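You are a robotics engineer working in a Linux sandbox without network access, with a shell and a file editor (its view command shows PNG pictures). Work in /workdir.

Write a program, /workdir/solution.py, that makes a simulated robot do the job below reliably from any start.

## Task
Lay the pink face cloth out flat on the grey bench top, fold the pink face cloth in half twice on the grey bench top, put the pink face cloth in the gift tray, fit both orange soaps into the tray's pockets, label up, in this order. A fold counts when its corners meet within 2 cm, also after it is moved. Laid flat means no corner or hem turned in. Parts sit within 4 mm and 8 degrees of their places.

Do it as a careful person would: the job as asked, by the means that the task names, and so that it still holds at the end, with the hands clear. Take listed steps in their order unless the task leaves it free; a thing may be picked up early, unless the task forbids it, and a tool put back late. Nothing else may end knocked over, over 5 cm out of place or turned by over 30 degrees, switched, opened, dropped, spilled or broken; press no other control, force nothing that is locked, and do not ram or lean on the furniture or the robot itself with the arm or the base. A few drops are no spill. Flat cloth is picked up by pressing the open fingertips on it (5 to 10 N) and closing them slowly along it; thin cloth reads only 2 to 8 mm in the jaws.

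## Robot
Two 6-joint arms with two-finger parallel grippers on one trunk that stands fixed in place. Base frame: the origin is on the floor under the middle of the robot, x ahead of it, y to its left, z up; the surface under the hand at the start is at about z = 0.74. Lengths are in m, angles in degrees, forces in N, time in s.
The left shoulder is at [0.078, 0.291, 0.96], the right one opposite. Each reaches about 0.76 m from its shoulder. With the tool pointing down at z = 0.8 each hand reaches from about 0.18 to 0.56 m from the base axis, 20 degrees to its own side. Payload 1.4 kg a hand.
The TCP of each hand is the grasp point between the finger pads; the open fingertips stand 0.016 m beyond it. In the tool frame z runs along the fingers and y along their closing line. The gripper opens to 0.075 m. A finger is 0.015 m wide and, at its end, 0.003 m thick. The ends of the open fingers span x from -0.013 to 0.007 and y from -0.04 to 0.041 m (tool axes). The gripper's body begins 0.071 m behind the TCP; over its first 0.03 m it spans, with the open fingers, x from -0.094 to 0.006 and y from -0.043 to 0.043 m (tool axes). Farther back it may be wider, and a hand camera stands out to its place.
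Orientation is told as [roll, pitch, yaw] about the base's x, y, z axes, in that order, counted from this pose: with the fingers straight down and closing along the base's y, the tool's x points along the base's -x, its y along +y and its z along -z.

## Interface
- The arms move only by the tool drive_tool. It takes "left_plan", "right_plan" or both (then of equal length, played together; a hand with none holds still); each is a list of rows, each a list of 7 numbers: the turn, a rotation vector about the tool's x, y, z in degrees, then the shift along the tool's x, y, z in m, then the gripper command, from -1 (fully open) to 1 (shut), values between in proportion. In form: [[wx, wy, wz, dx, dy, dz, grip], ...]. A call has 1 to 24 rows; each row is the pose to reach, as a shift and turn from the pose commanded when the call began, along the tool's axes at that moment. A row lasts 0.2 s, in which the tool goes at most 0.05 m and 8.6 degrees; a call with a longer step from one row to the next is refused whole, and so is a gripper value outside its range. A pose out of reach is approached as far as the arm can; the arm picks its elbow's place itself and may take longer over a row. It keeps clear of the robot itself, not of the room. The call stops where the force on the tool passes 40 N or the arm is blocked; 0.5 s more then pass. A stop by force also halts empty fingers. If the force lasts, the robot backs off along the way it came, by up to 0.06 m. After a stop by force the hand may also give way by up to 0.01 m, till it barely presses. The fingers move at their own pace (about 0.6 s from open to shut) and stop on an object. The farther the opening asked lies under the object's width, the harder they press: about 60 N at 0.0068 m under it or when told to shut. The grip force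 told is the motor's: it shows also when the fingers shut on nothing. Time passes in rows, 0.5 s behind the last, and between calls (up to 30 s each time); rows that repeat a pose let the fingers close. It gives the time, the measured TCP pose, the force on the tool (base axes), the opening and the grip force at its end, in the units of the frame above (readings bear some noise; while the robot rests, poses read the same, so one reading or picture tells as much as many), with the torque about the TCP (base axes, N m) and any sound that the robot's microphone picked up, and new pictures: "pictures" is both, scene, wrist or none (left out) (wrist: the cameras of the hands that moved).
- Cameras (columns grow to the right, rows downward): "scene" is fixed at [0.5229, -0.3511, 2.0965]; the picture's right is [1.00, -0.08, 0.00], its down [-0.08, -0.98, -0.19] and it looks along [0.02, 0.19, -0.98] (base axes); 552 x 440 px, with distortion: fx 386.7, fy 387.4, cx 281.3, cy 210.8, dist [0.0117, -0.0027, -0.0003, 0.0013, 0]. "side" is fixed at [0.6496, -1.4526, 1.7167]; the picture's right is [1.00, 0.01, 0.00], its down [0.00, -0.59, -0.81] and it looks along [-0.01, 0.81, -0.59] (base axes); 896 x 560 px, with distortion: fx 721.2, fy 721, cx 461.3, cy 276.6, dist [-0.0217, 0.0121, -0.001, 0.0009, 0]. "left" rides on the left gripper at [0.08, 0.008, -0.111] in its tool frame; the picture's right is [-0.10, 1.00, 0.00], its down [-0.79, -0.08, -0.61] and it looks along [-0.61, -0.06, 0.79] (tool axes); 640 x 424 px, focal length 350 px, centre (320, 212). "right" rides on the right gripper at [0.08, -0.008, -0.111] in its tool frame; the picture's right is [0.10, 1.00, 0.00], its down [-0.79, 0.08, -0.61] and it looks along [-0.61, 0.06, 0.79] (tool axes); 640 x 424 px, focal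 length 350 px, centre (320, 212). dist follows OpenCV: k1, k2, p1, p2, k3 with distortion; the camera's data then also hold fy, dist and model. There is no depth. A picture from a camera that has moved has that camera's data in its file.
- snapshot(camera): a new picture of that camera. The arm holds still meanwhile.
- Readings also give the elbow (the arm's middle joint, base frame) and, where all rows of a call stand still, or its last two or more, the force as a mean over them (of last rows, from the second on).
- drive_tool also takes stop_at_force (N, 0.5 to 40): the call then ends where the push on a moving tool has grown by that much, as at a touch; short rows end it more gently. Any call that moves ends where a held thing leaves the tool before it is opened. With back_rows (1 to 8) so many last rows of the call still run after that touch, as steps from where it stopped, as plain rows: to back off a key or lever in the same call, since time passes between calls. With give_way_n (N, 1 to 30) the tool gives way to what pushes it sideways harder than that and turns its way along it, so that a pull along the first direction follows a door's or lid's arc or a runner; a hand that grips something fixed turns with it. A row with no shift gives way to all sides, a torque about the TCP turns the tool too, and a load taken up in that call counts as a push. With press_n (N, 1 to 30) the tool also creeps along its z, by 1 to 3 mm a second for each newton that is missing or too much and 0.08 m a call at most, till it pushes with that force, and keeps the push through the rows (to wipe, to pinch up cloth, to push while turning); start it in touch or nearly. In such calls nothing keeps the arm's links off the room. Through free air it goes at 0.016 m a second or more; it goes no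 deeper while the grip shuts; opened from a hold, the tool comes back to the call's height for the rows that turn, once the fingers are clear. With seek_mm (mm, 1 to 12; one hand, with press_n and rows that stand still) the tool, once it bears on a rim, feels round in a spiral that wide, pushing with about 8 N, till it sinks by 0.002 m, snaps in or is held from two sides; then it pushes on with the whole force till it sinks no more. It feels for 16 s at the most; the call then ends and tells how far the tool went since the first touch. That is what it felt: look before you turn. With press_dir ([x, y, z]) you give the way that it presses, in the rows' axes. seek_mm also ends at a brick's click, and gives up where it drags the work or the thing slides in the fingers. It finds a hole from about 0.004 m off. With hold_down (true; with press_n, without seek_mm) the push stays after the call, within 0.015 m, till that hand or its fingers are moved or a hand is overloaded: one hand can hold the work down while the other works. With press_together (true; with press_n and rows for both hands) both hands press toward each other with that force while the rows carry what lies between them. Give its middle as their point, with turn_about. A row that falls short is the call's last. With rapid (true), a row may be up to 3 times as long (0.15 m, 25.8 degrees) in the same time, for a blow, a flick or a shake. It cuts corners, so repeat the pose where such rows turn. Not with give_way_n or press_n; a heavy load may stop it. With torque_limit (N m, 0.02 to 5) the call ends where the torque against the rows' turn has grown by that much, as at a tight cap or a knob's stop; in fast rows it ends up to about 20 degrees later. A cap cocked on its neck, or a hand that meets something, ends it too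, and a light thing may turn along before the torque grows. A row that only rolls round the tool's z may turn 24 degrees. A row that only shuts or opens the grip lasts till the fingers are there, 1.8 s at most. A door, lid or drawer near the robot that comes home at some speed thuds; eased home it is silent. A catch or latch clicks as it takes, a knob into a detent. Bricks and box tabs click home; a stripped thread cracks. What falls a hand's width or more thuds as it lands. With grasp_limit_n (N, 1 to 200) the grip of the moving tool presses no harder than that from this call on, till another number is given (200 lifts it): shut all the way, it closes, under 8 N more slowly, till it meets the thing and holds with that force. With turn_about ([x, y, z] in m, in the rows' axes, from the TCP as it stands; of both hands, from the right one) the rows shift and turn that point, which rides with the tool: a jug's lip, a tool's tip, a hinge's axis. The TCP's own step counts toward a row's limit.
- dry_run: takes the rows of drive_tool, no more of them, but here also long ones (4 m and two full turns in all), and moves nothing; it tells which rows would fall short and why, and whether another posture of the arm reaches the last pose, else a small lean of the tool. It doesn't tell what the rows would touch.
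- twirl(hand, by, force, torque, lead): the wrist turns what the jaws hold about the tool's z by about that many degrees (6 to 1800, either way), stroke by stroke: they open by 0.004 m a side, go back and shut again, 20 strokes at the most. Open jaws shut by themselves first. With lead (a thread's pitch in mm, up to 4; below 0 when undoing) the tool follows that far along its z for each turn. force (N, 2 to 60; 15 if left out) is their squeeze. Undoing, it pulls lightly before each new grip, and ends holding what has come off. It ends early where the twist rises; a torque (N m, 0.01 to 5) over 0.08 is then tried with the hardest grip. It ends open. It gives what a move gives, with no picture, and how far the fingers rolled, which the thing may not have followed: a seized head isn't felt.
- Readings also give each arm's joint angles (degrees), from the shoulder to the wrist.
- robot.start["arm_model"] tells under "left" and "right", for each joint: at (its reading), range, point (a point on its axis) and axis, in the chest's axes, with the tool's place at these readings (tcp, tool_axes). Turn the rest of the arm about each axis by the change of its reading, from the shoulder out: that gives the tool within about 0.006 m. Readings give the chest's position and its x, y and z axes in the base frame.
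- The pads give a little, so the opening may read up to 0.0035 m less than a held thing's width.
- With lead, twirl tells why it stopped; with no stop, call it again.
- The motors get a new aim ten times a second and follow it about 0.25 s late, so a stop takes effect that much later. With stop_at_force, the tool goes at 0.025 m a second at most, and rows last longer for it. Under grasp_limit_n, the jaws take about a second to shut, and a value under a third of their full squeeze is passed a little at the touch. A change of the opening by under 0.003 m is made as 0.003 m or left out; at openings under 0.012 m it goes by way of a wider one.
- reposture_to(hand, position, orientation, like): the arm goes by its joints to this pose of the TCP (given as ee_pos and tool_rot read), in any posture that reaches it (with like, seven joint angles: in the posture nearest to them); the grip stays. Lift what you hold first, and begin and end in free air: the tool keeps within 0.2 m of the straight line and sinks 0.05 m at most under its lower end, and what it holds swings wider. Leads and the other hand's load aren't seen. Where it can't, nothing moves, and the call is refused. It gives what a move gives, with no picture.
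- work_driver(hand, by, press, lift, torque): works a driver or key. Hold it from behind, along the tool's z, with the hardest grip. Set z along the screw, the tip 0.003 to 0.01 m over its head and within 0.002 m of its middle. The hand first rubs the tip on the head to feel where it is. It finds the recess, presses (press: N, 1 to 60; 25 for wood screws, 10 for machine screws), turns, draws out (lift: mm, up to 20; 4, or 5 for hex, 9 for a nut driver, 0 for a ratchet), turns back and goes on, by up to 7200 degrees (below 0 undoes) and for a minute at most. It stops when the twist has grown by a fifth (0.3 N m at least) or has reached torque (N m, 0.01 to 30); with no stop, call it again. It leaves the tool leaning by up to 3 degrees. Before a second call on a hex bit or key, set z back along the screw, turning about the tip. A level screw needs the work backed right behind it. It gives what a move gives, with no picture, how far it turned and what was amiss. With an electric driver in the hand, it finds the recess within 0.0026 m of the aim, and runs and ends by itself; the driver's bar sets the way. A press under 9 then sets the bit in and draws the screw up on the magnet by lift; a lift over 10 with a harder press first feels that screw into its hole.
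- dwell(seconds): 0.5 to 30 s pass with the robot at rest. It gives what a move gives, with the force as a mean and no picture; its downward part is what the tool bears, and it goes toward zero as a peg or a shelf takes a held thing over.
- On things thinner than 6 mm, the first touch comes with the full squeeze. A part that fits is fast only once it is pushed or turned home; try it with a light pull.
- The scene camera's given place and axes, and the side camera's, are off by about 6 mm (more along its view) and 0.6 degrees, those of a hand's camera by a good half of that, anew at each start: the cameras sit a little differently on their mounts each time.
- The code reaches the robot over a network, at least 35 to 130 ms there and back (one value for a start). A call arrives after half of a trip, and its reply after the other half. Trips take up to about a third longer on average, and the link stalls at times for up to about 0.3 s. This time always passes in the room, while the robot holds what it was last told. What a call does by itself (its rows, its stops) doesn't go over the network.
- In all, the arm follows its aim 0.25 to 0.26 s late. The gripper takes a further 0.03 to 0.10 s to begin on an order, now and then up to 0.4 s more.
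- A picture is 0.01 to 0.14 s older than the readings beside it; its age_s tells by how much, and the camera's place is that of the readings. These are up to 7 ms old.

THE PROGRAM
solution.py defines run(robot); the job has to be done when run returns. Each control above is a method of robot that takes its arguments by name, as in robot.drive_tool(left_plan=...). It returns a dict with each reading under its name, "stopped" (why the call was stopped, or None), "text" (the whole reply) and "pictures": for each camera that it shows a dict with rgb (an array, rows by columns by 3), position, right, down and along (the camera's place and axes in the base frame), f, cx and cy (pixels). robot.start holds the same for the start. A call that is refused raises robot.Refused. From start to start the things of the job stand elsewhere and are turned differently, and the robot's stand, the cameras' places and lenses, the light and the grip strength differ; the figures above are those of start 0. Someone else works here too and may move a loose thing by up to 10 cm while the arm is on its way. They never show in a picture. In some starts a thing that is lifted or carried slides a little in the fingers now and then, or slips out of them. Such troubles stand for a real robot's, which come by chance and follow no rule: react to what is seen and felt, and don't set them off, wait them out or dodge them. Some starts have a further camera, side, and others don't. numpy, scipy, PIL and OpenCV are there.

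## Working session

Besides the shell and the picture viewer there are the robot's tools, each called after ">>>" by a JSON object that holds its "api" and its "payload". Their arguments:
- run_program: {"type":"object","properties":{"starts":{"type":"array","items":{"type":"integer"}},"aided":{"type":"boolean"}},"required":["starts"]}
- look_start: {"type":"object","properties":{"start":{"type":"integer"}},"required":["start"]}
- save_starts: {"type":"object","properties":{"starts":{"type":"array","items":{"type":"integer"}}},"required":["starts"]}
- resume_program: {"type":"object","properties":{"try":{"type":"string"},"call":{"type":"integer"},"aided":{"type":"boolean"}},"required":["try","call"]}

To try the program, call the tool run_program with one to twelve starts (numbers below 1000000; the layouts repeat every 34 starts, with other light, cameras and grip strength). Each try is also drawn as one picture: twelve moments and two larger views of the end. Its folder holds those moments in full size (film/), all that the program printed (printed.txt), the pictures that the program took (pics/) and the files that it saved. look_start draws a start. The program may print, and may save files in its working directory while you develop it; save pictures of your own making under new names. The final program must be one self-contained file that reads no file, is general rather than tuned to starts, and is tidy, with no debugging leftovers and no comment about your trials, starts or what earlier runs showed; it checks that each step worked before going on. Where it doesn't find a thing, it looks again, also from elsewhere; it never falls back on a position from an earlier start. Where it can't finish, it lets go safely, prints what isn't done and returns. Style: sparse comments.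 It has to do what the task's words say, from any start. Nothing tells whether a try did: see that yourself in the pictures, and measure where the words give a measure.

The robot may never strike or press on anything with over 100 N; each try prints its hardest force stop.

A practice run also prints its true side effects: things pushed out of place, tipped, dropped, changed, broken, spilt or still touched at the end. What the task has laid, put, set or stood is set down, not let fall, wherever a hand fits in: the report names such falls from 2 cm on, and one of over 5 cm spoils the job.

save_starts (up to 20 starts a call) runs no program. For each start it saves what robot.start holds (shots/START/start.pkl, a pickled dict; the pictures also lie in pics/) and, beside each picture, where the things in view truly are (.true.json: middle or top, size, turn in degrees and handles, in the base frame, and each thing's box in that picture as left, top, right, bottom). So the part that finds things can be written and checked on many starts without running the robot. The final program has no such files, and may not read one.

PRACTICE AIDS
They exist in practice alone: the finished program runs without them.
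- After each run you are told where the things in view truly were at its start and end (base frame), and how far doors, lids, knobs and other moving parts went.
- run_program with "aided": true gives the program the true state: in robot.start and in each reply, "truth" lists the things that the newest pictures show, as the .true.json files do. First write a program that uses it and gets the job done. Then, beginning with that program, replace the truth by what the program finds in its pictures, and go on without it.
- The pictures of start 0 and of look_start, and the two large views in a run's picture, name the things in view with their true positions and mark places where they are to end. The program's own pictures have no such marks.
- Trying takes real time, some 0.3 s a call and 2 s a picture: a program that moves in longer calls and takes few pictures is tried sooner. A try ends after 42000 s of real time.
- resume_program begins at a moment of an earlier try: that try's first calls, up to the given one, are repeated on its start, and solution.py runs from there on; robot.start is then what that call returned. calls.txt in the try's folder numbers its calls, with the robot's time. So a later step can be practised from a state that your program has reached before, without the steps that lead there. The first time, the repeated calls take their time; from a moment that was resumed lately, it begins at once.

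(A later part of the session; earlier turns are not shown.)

```bash
cd /workdir; cat src/e_cloth.py
```

```text
# ---------------------------------------------------------------- the cloth

# The height of the cloth's silhouette by its layers; 3 stands for a heap.
EDGE = {1: 0.003, 2: 0.013, 3: 0.009, 4: 0.02}
BED_LEVEL = TRAY[2] + BED[2]
# The packet hangs by its open corner, so it is drawn down along its diagonal: (to the spine, to its left, up).
DESCENT = ((0.06, 0.038, 0.18), (0.06, 0.038, 0.13), (0.053, 0.035, 0.1), (0.034, 0.02, 0.069),
           (0.012, 0.007, 0.046), (0, 0, 0.032), (0, 0, 0.024))


class Spot:
    """A pinch at `at`, steered by the outline's point `mark`.

    At an edge, one finger pins the cloth there while the other sweeps the edge `inward` against it;
    the hand leans as it closes, so that the sweeping finger stays `step` below the pinning one.
    """

    def __init__(self, at, mark, R, inward=None, step=0.0, trim=0.0):
        self.at, self.mark, self.R, self.inward, self.step, self.trim = at, mark, R, inward, step, trim

    def pads(self, pose, width):
        """The ends of the pinning and of the sweeping finger."""
        p, R = pose
        half = width / 2 * R[:, 1] * np.sign(R[:2, 1] @ self.inward)
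        return tips(p, R) + half, tips(p, R) - half

    def stop(self, width, height, rock=0.0):
        """The fingertips' middle at an opening, with the lower one at a height, and the orientation."""
        if self.inward is None:
            return self.at, height, width, self.R
        lean = self.trim + math.asin(min((self.step + rock) / max(width, 0.016), 0.64))
        R = turn_of(-lean * np.r_[left_of(self.inward), 0]) @ self.R
        back = width / 2 * R[:2, 1] * np.sign(R[:2, 1] @ self.inward)
        return self.at - back, height + width / 2 * abs(R[2, 1]), width, R


def pair_of_grasps(places, options, room):
    """The cheapest orientations for both hands that keep them apart: (cost, orientations), or None."""
    left, right = (options[h][:50] for h in HANDS)
    for cost, *turns in sorted(((a[0] + b[0], a[1], b[1]) for a in left for b in right), key=lambda p: p[0]):
        if gap_between(*[(over(places[h], 0, R), R) for h, R in zip(HANDS, turns)]) > room:
            return cost, dict(zip(HANDS, turns))
    return None


def swing_of(point, centre, to):
    """How far the cloth turns, like a trailer, when it is dragged by a point, and how much it may buckle."""
    angle = wrap(bearing(centre - point) - bearing(point - to))
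    left = math.atan(math.tan(math.radians(angle / 2)) * math.exp(-norm(to - point) / 0.25))
    return 2 * math.degrees(left) - angle, max(abs(angle) - 65, 0)


def landing(tray, turn, off):
    """Where a pinch, `off` the packet's middle, ends on the tray's bed, and the way to the packet's spine."""
    trail = heading(bearing(tray[1][:, 0]) + turn)
    return points_of(tray, BED)[:2] + (off[0] - 0.002) * trail + (off[1] - 0.008) * left_of(trail), trail


def levelled(pose, pivot):
    """A pose that a hand camera saw, rid of the hand's own unknown lean about a point."""
    Q = turn_of(np.cross(pose[1][:, 2], UP))
    return pivot + Q @ (pose[0] - pivot), Q @ pose[1]


class Cloth:
    def __init__(self, rig):
        self.rig = rig
        self.shift = {h: np.zeros(2) for h in HANDS}
        # How much too high each hand reads its height: roughly, and on top of that at the last exact pinch.
        self.lift, self.floor = dict.fromkeys(HANDS, 0.0), dict.fromkeys(HANDS, 0.0)
        self.sighted = set()
        self.tried, self.doubled = [], []
        self.tray = None
        self.near = np.array([0.31, 0.15])
        self.ahead = np.array([1.0, 0.0])
        self.spine = left_of(self.ahead)

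    def place(self, x, y):
        """A point of the work area, counted from the middle of its near side."""
        return self.near + x * self.ahead + y * left_of(self.ahead)

    def look(self):
        """The cloth's outline, with the hands out of the way; also keeps the work area clear of the tray."""
        self.tray = self.rig.search(find_tray, 'the tray')
        outline = self.rig.search(find_cloth, 'the cloth')
        edge = points_of(self.tray, CUBE * TRAY)[:, 1].max()
        if edge > 0.24:
            raise Failed('the tray takes up the part of the bench that both hands reach')
        self.near[1] = np.clip(edge + 0.2, 0.15, 0.26)
        dev_outline(outline)  #DEV
        return outline

    def sight(self, hand, points, mark, radius=0.035, search=0.04, z=0.003):
        """Update where this hand finds what an outline shows; returns the change, or None."""
        change = match_outline(self.rig.hand_view(hand), points + self.shift[hand], mark + self.shift[hand],
                               radius, search if hand in self.sighted else 0.07, z + self.lift[hand])
        log('  sight', hand, None if change is None else (change * 1000).round(), (self.shift[hand] * 1000).round(), DBG.pop('match', ''))  #DEV
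        if change is not None:
            self.shift[hand] = self.shift[hand] + change
            self.sighted.add(hand)
            for other in set(HANDS) - self.sighted:
                self.shift[other] = 0.7 * self.shift[hand]
        return change

    def paths(self, ways, turns=None):
        """Poses that take the fingertips through stops (xy, height, opening, orientation), the wrists leaning apart."""
        paths = {h: [] for h in ways}
        for stops in zip(*ways.values()):
            axis = np.r_[left_of(unit(stops[0][0] - stops[-1][0])), 0]
            for tilt in np.radians(np.arange(0, 25, 2)):
                poses = [leaning(h, stop[0] + self.shift[h], stop[1] + self.lift[h],
                                 turn_of(SIGN[h] * tilt * axis) @ (stop[3] if len(stop) > 3 else turns[h]))
                         for h, stop in zip(ways, stops)]
                if len(poses) < 2 or gap_between(*poses) > 0.028:
                    break
            for hand, pose, stop in zip(ways, poses, stops):
                paths[hand].append((*pose, stop[2] if len(stop) > 2 else None))
        return paths

    def hover(self, shape, spots, width, layers, radius=0.035):
        """Bring the open fingers over the spots as the hands' own cameras see them."""
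        rig, height = self.rig, 0.014 + 0.005 * layers

        def above(z):
            return self.paths({h: [s.stop(width, z)] for h, s in spots.items()})

        high = {h: path[0][:2] for h, path in above(height + 0.055).items()}
        if not rig.travel(high, width, then=above(height + 0.022), hold=1, pictures='wrist'):
            return False
        for look in range(3):
            changes = [self.sight(h, shape, s.mark, radius, z=EDGE[layers]) for h, s in spots.items()]
            if any(c is None for c in changes):
                self.shift, self.sighted = {h: np.zeros(2) for h in HANDS}, set()
                return False
            if look and max(map(norm, changes)) < 0.008:
                break
            if not rig.move(above(height), step=0.012, hold=1, check=True):
                return False
            rig.settle(list(spots), 0.003, 2)
            rig.stay(list(spots), pictures='wrist')
        return True

    def gauge(self, hand, shape, spot, layers):
        """Note the point of the cloth on which the inner finger has come down; returns how far it is off."""
        p, R = self.rig.pose(hand)
        pad = spot.pads((p, R), self.rig.width(hand))[0]
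        level = pad[2] + min(0.007 * R[2, 0], -0.013 * R[2, 0]) - BENCH - self.lift[hand]
        self.floor[hand] = level - 0.0015 * layers
        change = self.sight(hand, shape, spot.mark, 0.022, 0.02, level + EDGE[layers] - EDGE[1])
        if change is not None and layers > 1:
            # The finger's dent bends the edges ahead, so only the nearest one is trusted.
            self.shift[hand] = self.shift[hand] - change + (change @ spot.inward) * spot.inward
        off, spot.at = pad[:2] - self.shift[hand] - spot.at, pad[:2] - self.shift[hand]
        log(f'  gauge {hand[0]} in={off @ spot.inward * 1000:.1f} side={off @ left_of(spot.inward) * 1000:.1f} level={level * 1000:.1f}')  #DEV
        return off

    def is_level(self, hands, width):
        """Learn at what height the fingertips meet the bench; True if that is about where they were meant to."""
        errors = {}
        for hand in hands:
            p, R = self.rig.pose(hand)
            errors[hand] = tips(p, R)[2] - width / 2 * abs(R[2, 1]) - BENCH - self.lift[hand] - 0.0025
            self.lift[hand] = np.clip(self.lift[hand] + errors[hand], -0.02, 0.025)
            log('  level' if abs(errors[hand]) < 0.007 else 'NOTE level', hand, round(1000 * errors[hand], 1), round(1000 * self.lift[hand], 1))  #DEV
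        return max(map(abs, errors.values())) < 0.007

    def pinch(self, shape, spots, width, layers=1, exact=False, push=6.0, level=0.0):
        """Pinch the cloth at the spots; False if it is not there or not caught."""
        rig = self.rig

        def close(hands, widths, lift=0.0, rock=0.0, **options):
            paths = self.paths({h: [s.stop(w, level + lift + 0.001, rock) for w in widths] for h, s in spots.items()})
            return rig.move({h: paths[h] for h in hands}, **options)

        def touch(start, rock, **options):
            close(spots, [width], start + 0.003, rock, step=0.008)
            close(spots, [width], 0.0, rock, step=0.003, push=4.0, hold=2, **options)
            dev_show(rig, list(spots), 'touch')  #DEV

        def heights(finger):
            return {h: s.pads(rig.pose(h), width)[finger][2] for h, s in spots.items()}

        for tries in range(3):
            if not self.hover(shape, spots, width, layers):
                return False
            if layers == 3:
                break
            touch(0.003, 0.007 * exact)
            if tries == 2 or self.is_level(spots, width):
                break
            rig.rise(spots, 0.06)
        if exact:
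            bench, clear = heights(1), 0.01 + 0.005 * layers
            for tries in range(3):
                shifts, wanted = dict(self.shift), {h: s.at for h, s in spots.items()}
                close(spots, [width], clear, -0.005, step=0.012)
                touch(0.003 * layers, -0.005, pictures='wrist')
                cloth = heights(0)
                offs = {h: self.gauge(h, shape, s, layers) for h, s in spots.items()}
                if tries == 2 or all(abs(offs[h] @ s.inward) < 0.005 and norm(offs[h]) < 0.01 for h, s in spots.items()):
                    break
                log('NOTE again')  #DEV
                close(spots, [width], clear, -0.005, step=0.012)
                for hand, spot in spots.items():
                    spot.at, self.shift[hand] = wanted[hand], shifts[hand] - 0.8 * offs[hand]
            bias = 0.001 if layers < 4 else -0.003
            if layers == 4: bias = VAR.get('bias', bias)  #DEV
            for hand, spot in spots.items():
                spot.trim = np.clip(cloth[hand] - bench[hand] - spot.step - bias, -0.005, 0.005) / width
                log(f'  LEVEL {hand[0]} layers={layers} bench={(bench[hand] - BENCH) * 1000:.1f} step={(cloth[hand] - bench[hand]) * 1000:.1f} trim={math.degrees(spot.trim):.1f}')  #DEV
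        elif layers == 3 and not close(spots, [width], step=0.008):
            return False
        # Small changes of the opening get lost, so the last one is large.
        widths = [*np.linspace(width, 0.013, math.ceil((width - 0.013) / 0.0045) + 1), 0.0012 * exact]
        if not close(spots, widths, push=push, hold=3):
            close(spots, [0], push=push, hold=2)
        dev_show(rig, list(spots), 'pinch')  #DEV
        slack = [h for h in spots if rig.squeeze(h) < 5]
        if slack:
            close(slack, [0.008, 0], push=push, hold=3)
            dev_show(rig, slack, 'regrip')  #DEV
        return all(rig.width(h) > 0.001 for h in spots)

    def carry(self, ways, turns=None, step=0.02, **options):
        """Take the fingertips through their stops; False if the cloth is lost on the way."""
        done = self.rig.move(self.paths(ways, turns), step=step, check=True, **options)
        dev_show(self.rig, list(ways), 'carry')  #DEV
        return done and all(self.rig.width(h) > 0.0008 for h in ways)

    def let_go(self):
        """Bring whatever is held down to the bench, open and lift off."""
        rig, width = self.rig, 0.045
        paths = {}
        for hand in HANDS:
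            p, R = rig.arms[hand].goal
            if tips(p, R)[2] > BENCH + 0.045 and 0.0008 < rig.width(hand) < 0.025:
                paths[hand] = [(*leaning(hand, tips(p, R)[:2], 0.04, R), None)]
        if paths:
            rig.move(paths)
        poses = {h: rig.arms[h].goal for h in HANDS if rig.arms[h].width < 0.025}
        if poses:
            rig.move({h: [(p + f * width / 2 * abs(R[2, 1]) * UP, R, f * width) for f in (0.3, 0.65, 1)]
                      for h, (p, R) in poses.items()}, hold=1)
        rig.rise(HANDS, 0.1)

    def attempt(self, step, *details):
        """Make a step, let go whatever comes of it, and look again."""
        if NOW[0] > VAR['cap']: raise TimeoutError  #DEV
        try:
            step(*details)
        except (Failed, self.rig.robot.Refused) as why:
            print(f'A step was cut short: {why}')
            log('NOTE cut short', why)  #DEV
        self.let_go()
        return self.look()

    # Spreading

    def staleness(self, xy):
        return sum(norm(xy - old) < 0.03 for old in self.tried[-10:] + 4 * self.doubled)

    def hems(self, outline):
        """Pairs of corners that may be the ends of one hem: (doubt, corner, next corner), the likeliest first."""
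        corners = [c for c in outline.corners if sum(norm(c.xy - old) < 0.045 for old in self.doubled) < 2]
        found = []
        for i, a in enumerate(corners):
            for b in (corners[(i + k) % len(corners)] for k in (1, 2, 3)[:len(corners) - 1]):
                length = norm(b.xy - a.xy)
                doubt = (abs(length - CLOTH) + outline.bulge(a, b)
                         + 0.002 * (max(a.angle - 100, 0) + max(b.angle - 100, 0)))
                if doubt < 0.065 and length < CLOTH + 0.02:
                    found.append((1000 * doubt + 5 * (self.staleness(a.xy) + self.staleness(b.xy)), a, b))
        return sorted(found, key=lambda f: f[0])

    def lay_stop(self, hand, x, z):
        return self.place(0.025 + x, SIGN[hand] * (CLOTH / 2 - 0.018)), z

    def hem_holds(self, a, b):
        """Ways for both hands to take a hem by its ends: (cost, spots, orientations at the end)."""
        inward = left_of(unit(b.xy - a.xy))
        for pair, by_edge in itertools.product(((a, b), (b, a)), (True, False)):
            ends, side = dict(zip(HANDS, pair)), unit(pair[0].xy - pair[1].xy)
            square = wrap(bearing(left_of(self.ahead)) - bearing(side))
            if abs(square) > 92:
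                continue
            if by_edge:
                places = {h: c.xy - SIGN[h] * 0.018 * side + 0.012 * inward for h, c in ends.items()}
                options = {h: grasps(h, places[h] + self.shift[h], along(inward, 7), 20) for h in HANDS}
< truncated lines 290-514 >
...es, and let them unroll.

        Each stage is (stops, search, trust, spans, gains). The cameras look along the hem and judge that
        distance poorly, so it counts only by a share. The crease is steered to `spans` from the far edge.
        The gains are for its place, for its slant, and for taking back what earlier stages have pulled.
        The edges `veer` to the left only on the last leg, where that no longer rolls the crease aslant.
        """
        rig, start, side, ends, pulled = self.rig, dict(self.shift), left_of(way), dict(ends), 0.0

        def approach(*stops, **options):
            return self.carry({h: [(xy - x * way, self.floor[h] + z) for x, z in stops] for h, xy in ends.items()},
                              turns, 0.015, hold=1, **options)

        for stops, search, trust, wanted, gains in stages:
            if not approach(*stops):
                break
            if search < 0.03:
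                rig.settle(list(ends), 0.002, 2)
            rig.stay(list(ends), pictures='wrist')
            before = dict(self.shift)
            for hand in ends:
                self.sight(hand, shape, marks[hand], 0.022, search, self.floor[hand] + EDGE[layers] + 0.001)
            seen = np.array([self.shift[h] - start[h] for h in ends])
            # Where the lower layer has swung round, the upper one unrolls aslant.
            swing = (seen[0] - seen[1]) @ way + 0.021 if len(seen) > 1 else 0.0
            aside = trust * np.clip(seen.mean(0) @ side + 0.22 * swing, -0.025, 0.025)
            log('  ASIDE', round(1000 * swing), (seen @ side * 1000).round(), round(1000 * aside))  #DEV
            for hand, change in zip(ends, seen):
                self.shift[hand] = self.shift[hand] + (aside - change @ side) * side
            spans = self.spans(ends, way, layers) if wanted else None
            if spans is not None and abs(spans - wanted).max() < 0.025:
                lag, moved = spans - wanted, np.mean([self.shift[h] - before[h] for h in ends], 0) @ way
                pull = gains[0] * lag.mean() - moved - gains[2] * pulled
                slant, pulled = gains[1] * np.clip(lag[0] - lag[-1], -0.01, 0.01), pulled + pull
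                ends = {h: xy + (pull + SIGN[h] * slant) * way - 0.3 * slant * side for h, xy in ends.items()}
            dev_track('lay', self, *VAR['uv'])  #DEV
        else:
            level, ends = 0.003 + 0.005 * layers, {h: xy + veer * side for h, xy in ends.items()}
            pins = {h: Spot(xy - 0.003 * way, None, tool(yaw_of(turns[h]), pitch_of(turns[h])), -way)
                    for h, xy in ends.items()}
            if approach((0.005, 0.018 + 0.008 * layers), (0, 0.004 + 0.008 * layers)):
                dev_phase(self, 'low', layers)  #DEV
                self.carry({h: [(*s.stop(0.006, self.floor[h] + level)[:2], None, s.R)] for h, s in pins.items()},
                           None, 0.008, hold=1)
                dev_phase(self, 'pin', layers)  #DEV
                self.unroll(pins, level, 0.04 + 0.006 * layers, -0.3, 0.03 * (layers == 1))
                self.pat(pins, 0.03 * (layers - 1) * side, 0.008 * layers - 0.003)
        self.shift = start

    def first_fold(self, outline):
        """Lift the near hem till the rest has slid closer, then lay it on the far hem."""
        log('FOLD1')  #DEV
        quad, u, v = self.frame_of(outline)
        dev_order(quad); VAR['uv'] = u, v  #DEV
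        spots = self.near_corners(outline)
        if not self.pinch(quad, spots, 0.048, exact=True):
            return
        slid, ends = quad - 0.115 * u, {}
        marks, turns = dict(zip(HANDS, slid[:1:-1])), {h: s.R for h, s in spots.items()}
        for hand, spot in spots.items():
            grip = spot.at - spot.mark
            short = grip @ u + 0.0042 + 0.0051 * SIGN[hand]
            # The upper layer is set off to the right, as the inner layers creep out in the second fold.
            ends[hand] = marks[hand] - short * u + (grip @ v - 0.006) * v
            log('BITE', hand, round(1000 * grip @ u), round(1000 * grip @ v), self.rig.width(hand))  #DEV
        if self.carry({h: [(s.at + 0.003 * u, 0.03), (s.at - 0.04 * u, 0.145)] for h, s in spots.items()}, turns):
            self.lay_on(slid, marks, ends, turns, u, 1,
                        [([(0.101, 0.085), (0.091, 0.06)], 0.06, 0.4, None, None),
                         ([(0.062, 0.075), (0.04, 0.068)], 0.04, 0.9, (0.132, 0.137), (1.3, 0.25, 0)),
                         ([(0.04, 0.068)], 0.03, 0.95, (0.1315, 0.135), (1.2, 0.25, 0)),
                         ([(0.022, 0.055), (0.015, 0.044)], 0.02, 0.95, (0.1265, 0.127), (0.6, 0.5, 0)),
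                         ([(0.012, 0.04)], 0.02, 0.95, (0.126, 0.126), (1.3, 0.25, 0.42))], -0.014)

    def drift(self, quad, u, v, R):
        """How much farther ahead the left hand finds the first crease at its right end than at its left one."""
        ahead = []
        for corner, inward in ((quad[1], v), (quad[0], -v)):
            spot = Spot(corner + 0.04 * inward + 0.035 * u, corner + 0.035 * inward, R)
            if not self.hover(quad, {'left': spot}, 0.053, 4, 0.03):
                return 0.0
            ahead.append(self.shift['left'] @ u)
        log('DRIFT', round(1000 * (ahead[0] - ahead[1]), 1))  #DEV
        return np.clip(ahead[0] - ahead[1], -0.012, 0.012)

    def second_fold(self, outline, least):
        """Lay the strip's left end on its right one, if the jaws hold a thickness of at `least` that."""
        log('FOLD2')  #DEV
        rig, hand, bite, inset = self.rig, 'left', 0.039, 0.05
        quad, u, v = self.frame_of(outline)
        VAR['uv'] = u, v  #DEV
        left, right = unit(quad[0] - quad[3]), unit(quad[1] - quad[2])
        edge, end = quad[3] + inset * left, quad[2] + inset * right
        turns = self.steady(hand, (edge, bearing(u), 0), (end + bite * v, bearing(u), 0), least=0)
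        if not turns:
            return self.slide(quad, self.place(0.09, 0))
        spot = Spot(edge - bite * v, quad[3] + 0.5 * inset * left, turns[0], -v, 0.006)
        drift = self.drift(quad, u, v, turns[0])
        if not self.pinch(quad, {hand: spot}, bite + 0.014, 2, True, push=8.0):
            return
        # The hand keeps its distance from the first crease.
        crease = unit(quad[0] - quad[1])
        end = spot.at + ((end + edge - 2 * spot.at) @ v + 0.0057) * crease + 0.55 * drift * u
        rise = [(spot.at + f * (end - spot.at), z) for f, z in ((0.3, 0.085), (0.45, 0.095))]
        if (self.carry({hand: [(spot.at - 0.004 * v, 0.025, None, spot.stop(0, 0)[3])]}) and rig.width(hand) > least
                and self.carry({hand: rise}, {hand: turns[0]}) and rig.width(hand) > least):
            self.lay_on(quad, {hand: quad[2]}, {hand: end}, {hand: turns[1]}, -v, 2,
                        [([(0.062, 0.096)], 0.06, 0.2, None, None),
                         ([(0.042, 0.088), (0.022, 0.07)], 0.04, 0.2, (0.1347,), (0.9, 0, 0)),
                         ([(0.011, 0.053)], 0.02, 0.2, (0.1307,), (1.0, 0, 0))])
        else:
            log('NOTE thin', rig.width(hand))  #DEV
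            # The lower layer is slipping out: draw the end back taut and let it settle.
            self.carry({hand: [(spot.at + 0.008 * v, 0.04, None, turns[0])]})
            self.carry({hand: [(spot.at + 0.02 * v, 0.04, 0.04), (spot.at + 0.035 * v, 0.05, 0.06)]},
                       {hand: turns[0]}, 0.008)

    # Stowing

    def slide(self, quad, to):
        """Press the open fingers on the folded cloth and shift it as a whole."""
        log('SLIDE', quad.mean(0), to)  #DEV
        at = quad.mean(0)
        for hand in sorted(HANDS, key=lambda h: norm(at - base_of(h)[:2])):
            yaw = bearing(at - base_of(hand)[:2])
            turns = self.steady(hand, (at, yaw, 0), (to, yaw, 0))
            if turns:
                break
        else:
            raise Failed('the folded cloth is out of reach')
        turn = {hand: turns[0]}
        if (self.hover(quad, {hand: Spot(at, at, turns[0])}, 0.056, 4, 0.07)
                and self.carry({hand: [(at, 0.012)]}, turn, 0.01)
                and self.carry({hand: [(at, 0.009)]}, turn, push=5.0, hold=1)):
            self.carry({hand: [(to, 0.009)]}, turn, 0.01, push=5.0, hold=1)

    def in_tray(self, points):
        return (points - self.tray[0][:2]) @ self.tray[1][:2, :2]

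    def overhang(self, points):
        """How far the points reach beyond the tray's bed."""
        return abs(self.in_tray(points) - BED[:2]).max() - HALF_BED

    def stow_plan(self, at, inward, off):
        """How best to pinch the packet at a place and land it: (orientation, turn in the tray), or None."""
        hand, plans, yaw = 'right', [], bearing(inward) - 90
        poses = (at - 0.025 * inward, yaw, 8), (at, yaw, 40)
        for turn in (0, 90, 180, 270):
            end, trail = landing(self.tray, turn, off)
            azimuth, final = bearing(end - base_of(hand)[:2]), bearing(trail) - 90
            if abs(wrap(final - azimuth)) < 100:
                both = self.steady(hand, *poses, (end, final, 35), (end + 0.06 * trail, final, 40),
                                   (end - 0.025 * trail, final, 10), least=-4)
                turns = both or self.steady(hand, *poses, least=-4)
                if turns:
                    pitch = pitch_of(turns[0])
                    plans.append((abs(pitch) + 50 * (not both) + 0.1 * abs(wrap(final - yaw)), tool(yaw, pitch), turn))
        log('  plans', [(round(c), round(pitch_of(R)), t) for c, R, t in plans])  #DEV
        return min(plans, key=lambda p: p[0])[1:] if plans else None

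    def stow(self, outline, least):
        """Scoop the packet up beside its open corner and draw it down into the tray."""
        log('STOW')  #DEV
        rig, hand, bite = self.rig, 'right', 0.054
        quad, u, v = self.frame_of(outline, self.spine)
        at, axes = quad[1] + 0.02 * unit(quad[0] - quad[1]) + bite * u, np.array([u, v])
        plan = self.stow_plan(at, u, axes @ (at - quad.mean(0)))
        if not plan:
            return self.slide(quad, self.place(0.06, -0.07))
        R, turn = plan
        spot = Spot(at, quad[1] + 0.02 * v, R, u, 0.012)

        def goal(tray):
            end, trail = landing(tray, turn, axes @ (spot.at - quad.mean(0)))
            return Spot(end, None, rz(math.radians(bearing(trail) - bearing(u))) @ R, trail, 0.008, spot.trim)

        def down(*stops, **options):
            return self.carry({hand: [(end.at + x * end.inward + y * left_of(end.inward),
                                       self.floor[hand] + BED_LEVEL + z, None,
                                       end.stop(0, 0, 0.004 * (z > 0.03))[3]) for x, y, z in stops]}, **options)

        # The tray is sighted by the hand that is to land the packet, while its view is still free.
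        end = goal(self.tray)
        above = self.paths({hand: [((end.at + points_of(self.tray, BED)[:2]) / 2, 0.13)]}, {hand: end.R})
        rig.travel({hand: above[hand][0][:2]}, 0.06, hold=1, pictures='wrist')
        shift = np.r_[self.shift[hand], 0]
        seen = sight_tray(rig.hand_view(hand), (self.tray[0] + shift, self.tray[1]), 0.8)
        seen = seen and levelled(seen, tips(*rig.pose(hand)))
        log('  tray', None if seen is None else (seen[0] - self.tray[0] - shift) * 1000, DBG); DBG.clear()  #DEV
        if not self.pinch(quad, {hand: spot}, bite + 0.018, 4, True, 8.0):
            return
        rig.stay([hand], pictures='wrist'); dev_state('held', u, v)  #DEV
        if rig.width(hand) < least:
            log('NOTE thin', rig.width(hand))  #DEV
            return self.unroll({hand: spot}, 0.013, bite + 0.012)
        end = goal(self.tray if seen is None else (seen[0] - np.r_[self.shift[hand], 0], seen[1]))
        if not (self.carry({hand: [(spot.at + x * u, z) for x, z in ((0.005, 0.045), (0.025, 0.095), (0.03, 0.18))]},
                           {hand: spot.stop(0, 0)[3]})
                and down(DESCENT[0], step=0.025, hold=1)):
            return
        now = find_tray(rig.fixed_view(), 0.5)
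        log('  tray now', None if now is None else (now[0] - self.tray[0]) * 1000, DBG); DBG.clear()  #DEV
        if now is not None and norm(points_of(now, BED) - points_of(self.tray, BED)) > 0.022:
            log('NOTE tray moved', now[0] - self.tray[0])  #DEV
            # With the hand over it, the tray's square bed may be seen a quarter turn off.
            swung = bearing(now[1][:, 0]) - bearing(self.tray[1][:, 0])
            turn += wrap(swung, 90) - swung
            end = goal(now)
            down(DESCENT[0], step=0.025, hold=1)
        if VAR.get('watch'): return VAR['watch'](self, down, end, bite)  #DEV
        if down(*DESCENT[1:-2], step=0.012) and down(*DESCENT[-2:], step=0.01, hold=1):
            self.spine = end.inward
            rig.stay([hand], pictures='wrist'); dev_state('down', self.spine, left_of(self.spine))  #DEV
            # A hand that lags too high would leave the lowest layer buckled.
            lag = np.clip(rig.pose(hand)[0][2] - rig.arms[hand].goal[0][2] - 0.003, 0, 0.008)
            self.unroll({hand: end}, 0.015 + BED_LEVEL - lag, bite + 0.012)
            rig.stay([hand], pictures='wrist')  #DEV
            VAR['landed'] = end, self.tray if seen is None else (seen[0] - np.r_[self.shift[hand], 0], seen[1])  #DEV

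    # The whole

    def fold(self, outline):
        """Fold the flat cloth twice."""
        outline = self.attempt(self.first_fold, outline)
        dev_state('fold1', *VAR['uv'])  #DEV
        for least in (0.0049, 0.0049, 0.0049, 0.003, 0.003):
            if not outline.is_folded(1, 0.5):
                break
            self.spine = left_of(self.frame_of(outline)[1])
            outline = self.attempt(self.second_fold, outline, least)
            dev_state('fold2', self.spine, left_of(self.spine))  #DEV
        return outline

    def put_in(self, outline):
        """Stow the packet as long as it lies folded on the bench."""
        for least in (0.007, 0.007, 0.007, 0.005, 0.005):
            if not outline.is_folded(0.5, 0.5) or self.touches_tray(outline):
                break
            outline = self.attempt(self.stow, outline, least)
            dev_state('stow', self.spine, left_of(self.spine)); dev_tray(self, outline)  #DEV
        return outline

    def touches_tray(self, outline):
        return (abs(self.in_tray(outline.points)) < TRAY[:2] - 0.004).all(1).any()

    def finish(self):
        """Spread, fold and stow the cloth, beginning anew whenever it comes undone."""
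        outline = self.look()
        for rounds in range(8):
            outline = self.spread(outline, rounds and outline.area < 0.56 * CLOTH ** 2)
            outline = self.put_in(self.fold(outline))
            if outline.is_folded(0.5, 0.5) and self.overhang(outline.points) < 0.012:
                return
        raise Failed('the cloth does not lie folded in the tray')
```

```bash
cd /workdir; sed -n 285,520p src/e_cloth.py
```

```text
            if abs(square) > 92:
                continue
            if by_edge:
                places = {h: c.xy - SIGN[h] * 0.018 * side + 0.012 * inward for h, c in ends.items()}
                options = {h: grasps(h, places[h] + self.shift[h], along(inward, 7), 20) for h in HANDS}
            else:
                places = {h: c.xy + 0.02 * c.inward for h, c in ends.items()}
                options = {h: grasps(h, places[h] + self.shift[h], across(c.inward), 40) for h, c in ends.items()}
            for hand in HANDS:
                xy, z = self.lay_stop(hand, 0, 0)
                finals = [tool(yaw_of(R) + square, 12) for _, R in options[hand]]
                options[hand] = [o for o, R in zip(options[hand], finals)
                                 if abs(wrap(yaw_of(R) - bearing(xy - base_of(hand)[:2]))) < 106]
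            found = pair_of_grasps(places, options, 0.025)
            if found:
                cost, turns = found
                spots = {h: Spot(places[h] + 0.016 * inward, c.xy, turns[h], inward) if by_edge
                         else Spot(places[h], c.xy, turns[h]) for h, c in ends.items()}
                cost = (0.2 * cost + 0.1 * abs(square) + 0.5 * max(abs(square) - 68, 0)
                        + (0 if by_edge else 15 + 20 * (pair[0] is b)))
                yield cost, spots, {h: tool(yaw_of(turns[h]) + square, 12) for h in HANDS}

    def hang_and_lay(self, outline, spots, turns):
        """Lift a hem till the cloth hangs free, then draw it down flat toward the robot."""
        log('LAY', 'corner' if spots['left'].inward is None else 'edge', *[s.mark.round(2) for s in spots.values()])  #DEV

        def ways(*stops):
            return {h: [self.lay_stop(h, share * x, z) for x, z in stops] for h in HANDS}

        share = 1.0
        while share > 0.75 and max(norm(way[0][0] + self.shift[h] - base_of(h)[:2])
                                   for h, way in ways((0.34, 0)).items()) > 0.73:
            share -= 0.02

        self.tried += [s.mark for s in spots.values()]
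        if not (self.pinch(outline.points, spots, 0.044)
                and self.carry({h: [(s.at, 0.04)] for h, s in spots.items()}, {h: s.R for h, s in spots.items()})):
            return
        # A thick hold may be a crease and not a corner: it is used only when met for the second time.
        doubled = [h for h in spots if self.rig.width(h) > 0.0056]
        if doubled and not self.doubled:
            log('NOTE doubled')  #DEV
            self.doubled = [spots[h].mark for h in doubled]
            return
        self.doubled = 2 * [self.place(0, SIGN[h] * CLOTH / 2) for h in doubled]
        if self.carry(ways((0.15, 0.2), (0.26, 0.31), (0.34, 0.295)), turns, 0.03, hold=3):
            self.carry(ways((0.34, 0.275), (0.34, 0.275), (0.25, 0.24), (0.16, 0.165), (0.095, 0.09), (0.06, 0.055),
                            (0.035, 0.032), (0.015, 0.017), (0, 0.008)), turns, 0.12, rapid=True)

    def drags_to_bring(self, outline, a, b):
        """Drags by either end of a hem, costed by how well it then lies for both hands."""
        drags = []
        for corner, other, sign in ((a, b, 1), (b, a, -1)):
            for x in np.arange(0.0, 0.26, 0.03):
                for y in np.arange(-0.13, 0.2, 0.03):
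                    to = self.place(x, y)
                    swing, buckle = swing_of(corner.xy, outline.centre, to)
                    if buckle < 20 and norm(to - corner.xy) > 0.05:
                        end = to + rz(math.radians(swing))[:2, :2] @ (other.xy - corner.xy)
                        cost = (norm(to - self.place(0.04, 0.13 * sign)) ** 2
                                + norm(end - self.place(0.04, -0.13 * sign)) ** 2
                                + 20 * min((end - self.near) @ self.ahead + 0.03, 0) ** 2)
                        drags.append((cost + 0.01 * self.staleness(corner.xy) + 0.001 * buckle, corner, to))
        return drags

    def drags_to_open(self, outline):
        """Long outward drags, by the corners that look most like the cloth's own."""
        drags, care = [], 4.0 if outline.area > 0.7 * CLOTH ** 2 else 1.5
        for corner in outline.corners:
            for x, y, cost in ((-0.03, 0.12, 0), (-0.03, 0.04, 3), (0, -0.12, 15), (0.24, 0.17, 45), (0.2, -0.1, 55)):
                to = self.place(x, y)
                way = to - corner.xy
                if norm(way) > 0.08:
                    cost += (2 * max(corner.angle - 100, 0) + 15 * self.staleness(corner.xy)
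                             + 20 * unit(way) @ corner.inward + 250 * (corner.xy - outline.centre) @ self.ahead
                             + 200 * max(0.23 - norm(way), 0) + care * swing_of(corner.xy, outline.centre, to)[1])
                    drags.append((cost, corner, to))
        return drags

    def within_reach(self, drags):
        """For each corner its cheapest drag that a hand can make: (hand, spot, where to)."""
        options, done = {}, set()
        for _, corner, to in sorted(drags, key=lambda d: d[0]):
            at = corner.xy + 0.02 * corner.inward
            if corner not in options:
                options[corner] = [(*o, h) for h in HANDS
                                   for o in grasps(h, at + self.shift[h], across(corner.inward), 60)[:1]]
            usable = [o for o in options[corner] if norm(to - base_of(o[2])[:2]) < 0.62]
            if usable and corner not in done:
                done.add(corner)
                _, R, hand = min(usable, key=lambda o: o[0])
                yield hand, Spot(at, corner.xy, R), to

    def drag(self, outline, hand, spot, to):
        self.tried.append(spot.mark)
        log('PULL', hand, spot.mark, to)  #DEV
        if self.pinch(outline.points, {hand: spot}, 0.044, 3):
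            way, azimuth = to - spot.mark, bearing(to - base_of(hand)[:2])
            yaw = wrap(yaw_of(spot.R) - azimuth) + swing_of(spot.mark, outline.centre, to)[0]
            if self.carry({hand: [(spot.at + 0.15 * way, 0.04)]}, {hand: spot.R}, 0.03):
                self.doubled = []
                self.carry({hand: [(spot.at + 0.9 * way, 0.025), (spot.at + way, 0.007)]},
                           {hand: tool(azimuth + np.clip(yaw, -95, 95))}, 0.03)

    def shake_out(self, outline):
        """Lift the cloth by one point till it hangs free, and draw it down over the work area."""
        holds = []
        for corner, depth in itertools.product(outline.corners, (0.025, 0.045, 0.07)):
            at = corner.xy + depth * corner.inward
            inside, outside = -self.overhang(at), (abs(self.in_tray(at)) - TRAY[:2]).max()
            for hand in HANDS if max(inside, outside) > 0.033 else ():
                holds += [(cost + 600 * depth + 25 * self.staleness(corner.xy), hand, Spot(at, corner.xy, R), inside > 0)
                          for cost, R in grasps(hand, at + self.shift[hand], across(corner.inward), 60)[:1]]
        if not holds:
            raise Failed('no hand can pinch the cloth')
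        _, hand, spot, on_bed = min(holds, key=lambda h: h[0])
        log('SHAKE', hand, spot.at, on_bed)  #DEV
        self.tried.append(spot.mark)
        self.doubled = []
        base, near = base_of(hand)[:2], self.place(0, 0.05 * SIGN[hand] - 0.03)
        far = near + 0.22 * self.ahead
        far = base + min(norm(far - base), 0.62) * unit(far - base)
        turn = {hand: tool(bearing(far - base))}
        if (self.pinch(outline.points, {hand: spot}, 0.044, 3, level=BED_LEVEL * on_bed)
                and self.carry({hand: [(spot.at, 0.1)]}, {hand: spot.R})
                and self.carry({hand: [(spot.at, 0.33), (far, 0.4)]}, turn, 0.035, hold=4)):
            self.carry({hand: [(far, 0.3), ((far + near) / 2, 0.1), (near, 0.025), (near, 0.007)]}, turn, 0.035)

    def moves(self, outline, stuck):
        """The moves that may spread the cloth further, the best first."""
        hems = self.hems(outline) if outline.area > 0.56 * CLOTH ** 2 else []
        holds = [(doubt + cost, *hold) for doubt, *hem in hems[:4] for cost, *hold in self.hem_holds(*hem)]
        log('  holds', [round(h[0]) for h in holds], [round(h[0]) for h in hems])  #DEV
        for cost, *hold in sorted(holds, key=lambda h: h[0])[:3]:
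            if cost < hems[0][0] + 55 + 20 * stuck:
                yield self.hang_and_lay, *hold
        for drags in [self.drags_to_bring(outline, *hem[1:]) for hem in hems[:1]] + [self.drags_to_open(outline)]:
            for drag in self.within_reach(drags):
                yield self.drag, *drag
        yield self.shake_out,

    def spread(self, outline, tangled):
        """Work on the cloth till it lies flat where both hands can fold it."""
        stuck, best, idle = 0, 0.0, 6 * tangled
        for _ in range(40):
            if outline.is_flat() and self.near_corners(outline):
                return outline
            if outline.area > best + 0.002:
                best, idle = outline.area, idle * (not best)
            if idle > (11 if outline.area > 0.7 * CLOTH ** 2 else 5) or self.touches_tray(outline):
                moves, best, idle = [(self.shake_out,)], 0.0, -1
            else:
                moves = list(itertools.islice(self.moves(outline, stuck), stuck // 2 + 1))
            move, *details = moves[stuck // 2 % len(moves)]
            before, outline = outline, self.attempt(move, outline, *details)
            stuck, idle = stuck + 1 if outline.is_like(before) else 0, idle + 1
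        raise Failed('the cloth does not lie flat')

    # Folding

    def frame_of(self, outline, ahead=None):
        """The outline's corners, near left, near right, far right, far left, and its axes."""
        quad = outline.quad()
        quad = np.roll(quad, -int(np.argmin((quad + np.roll(quad, -1, 0)) @ (self.ahead if ahead is None else ahead))), 0)
        return quad, unit(quad[2] + quad[3] - quad[0] - quad[1]), unit(quad[0] + quad[3] - quad[1] - quad[2])

    def steady(self, hand, *poses, least=-12):
        """Orientations of one pitch for the fingertips at places (xy, yaw, roll), or None."""
        for pitch in sorted(range(least, 45, 2), key=abs):
            turns = [tool(yaw, pitch, roll) for _, yaw, roll in poses]
            places = [xy + self.shift[hand] for xy, *_ in poses]
            if all(reaches(hand, over(xy + k * unit(xy - base_of(hand)[:2]), z, R), R)
                   for xy, R in zip(places, turns) for k, z in ((-0.006, -0.02), (0.012, 0), (0.012, 0.04))):
                return turns
        return None

    def near_corners(self, outline):
        """The pinches for the first fold, if the flat cloth lies well for it."""
        quad, u, v = self.frame_of(outline)
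        if norm((quad[0] + quad[1]) / 2 - self.near) > 0.07 or u @ self.ahead < 0.95:
            return None
        spots = {}
        for hand, corner in zip(HANDS, quad):
            s = SIGN[hand]
            at, yaw = corner - s * 0.022 * v + 0.036 * u, bearing(-s * v)
            turns = self.steady(hand, (at - 0.019 * u, yaw, s * 5), (corner - s * 0.022 * v + 0.13 * u, yaw, 0), least=14)
            if not turns:
                return None
            spots[hand] = Spot(at, corner, turns[1], u, 0.003)
        return spots

    def unroll(self, pins, level, width, rock=0.0, sweep=0.0):
        """Undo a pinch: one finger pins the layers down while the other lets their edge out.

        The pinning finger leaves by a `sweep` over the edge, which lays it down if it still stands.
        """
        def stop(spot, w, z, out):
            xy, *rest = spot.stop(w, z, rock * w)
            return xy - out * sweep * spot.inward, *rest

        def stops(*steps):
            return {h: [stop(s, w, self.floor[h] + level + z, out) for w, z, out in steps] for h, s in pins.items()}

        widths = np.linspace(0.014, width, math.ceil((width - 0.014) / 0.009) + 1)
        self.carry(stops(*[(w, 0, 0) for w in widths]), hold=1)
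        dev_phase(self, 'open', len(pins) % 2 + 1)  #DEV
        self.carry(stops((width, 0.009, 0), (width, 0.018, 0.1), (width, 0.025, 0.8), (width, 0.047, 1)))
        dev_phase(self, 'swept', len(pins) % 2 + 1)  #DEV

    def pat(self, pins, aside, level):
        """Pat the top layer beside the pins from the inside out, which lays down a ridge that a pinch has left."""
        dev_pat(self, 'prepat', pins)  #DEV
        steps = [(x, z, 0.008) for x in (0.022, 0.008, -0.006, -0.02) for z in (0.023, 0, 0, 0.023)]
        steps = [(0.022, 0.048, 0.008), *steps, (-0.02, 0.03, 0.03)]
        self.carry({h: [(s.at + aside + x * s.inward, self.floor[h] + level + z, w, s.R) for x, z, w in steps]
                    for h, s in pins.items()}, None, 0.009)
        dev_pat(self, 'patted', pins)  #DEV

    def spans(self, hands, way, layers):
        """The length of the fold's lower part as each hand sees it, or None."""
        spans = []
        for hand in hands:
            out = left_of(way) * SIGN[hand]
            heights = self.lift[hand] + self.floor[hand] + np.array([0.001 + 0.004 * layers, 0.011 * layers])
            spans.append(span_of(self.rig.hand_view(hand), tips(*self.rig.pose(hand))[:2], way, out, heights))
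        log('  SPAN', [s and round(1000 * s, 1) for s in spans], 0)  #DEV
        return None if None in spans else np.array(spans)

    def lay_on(self, shape, marks, ends, turns, way, layers, stages, veer=0.0):
        """Bring held edges down on `ends` by sight, steeply so that nothing slides, and let them unroll.

        Each stage is (stops, search, trust, spans, gains). The cameras look along the hem and judge that
        distance poorly, so it counts only by a share. The crease is steered to `spans` from the far edge.
        The gains are for its place, for its slant, and for taking back what earlier stages have pulled.
        The edges `veer` to the left only on the last leg, where that no longer rolls the crease aslant.
        """
```

```bash
cd /workdir; ls runs/085_start1124 | head; wc -l runs/085_start1124/printed.txt; grep -nE "FOLD|NOTE|STOW|SLIDE|fold1|fold2|cut short|LAY|SHAKE" runs/085_start1124/printed.txt | head -100
```

```text
calls.txt
film
film.png
log.txt
pics
printed.txt
shots.json
solution.py
0 runs/085_start1124/printed.txt
```

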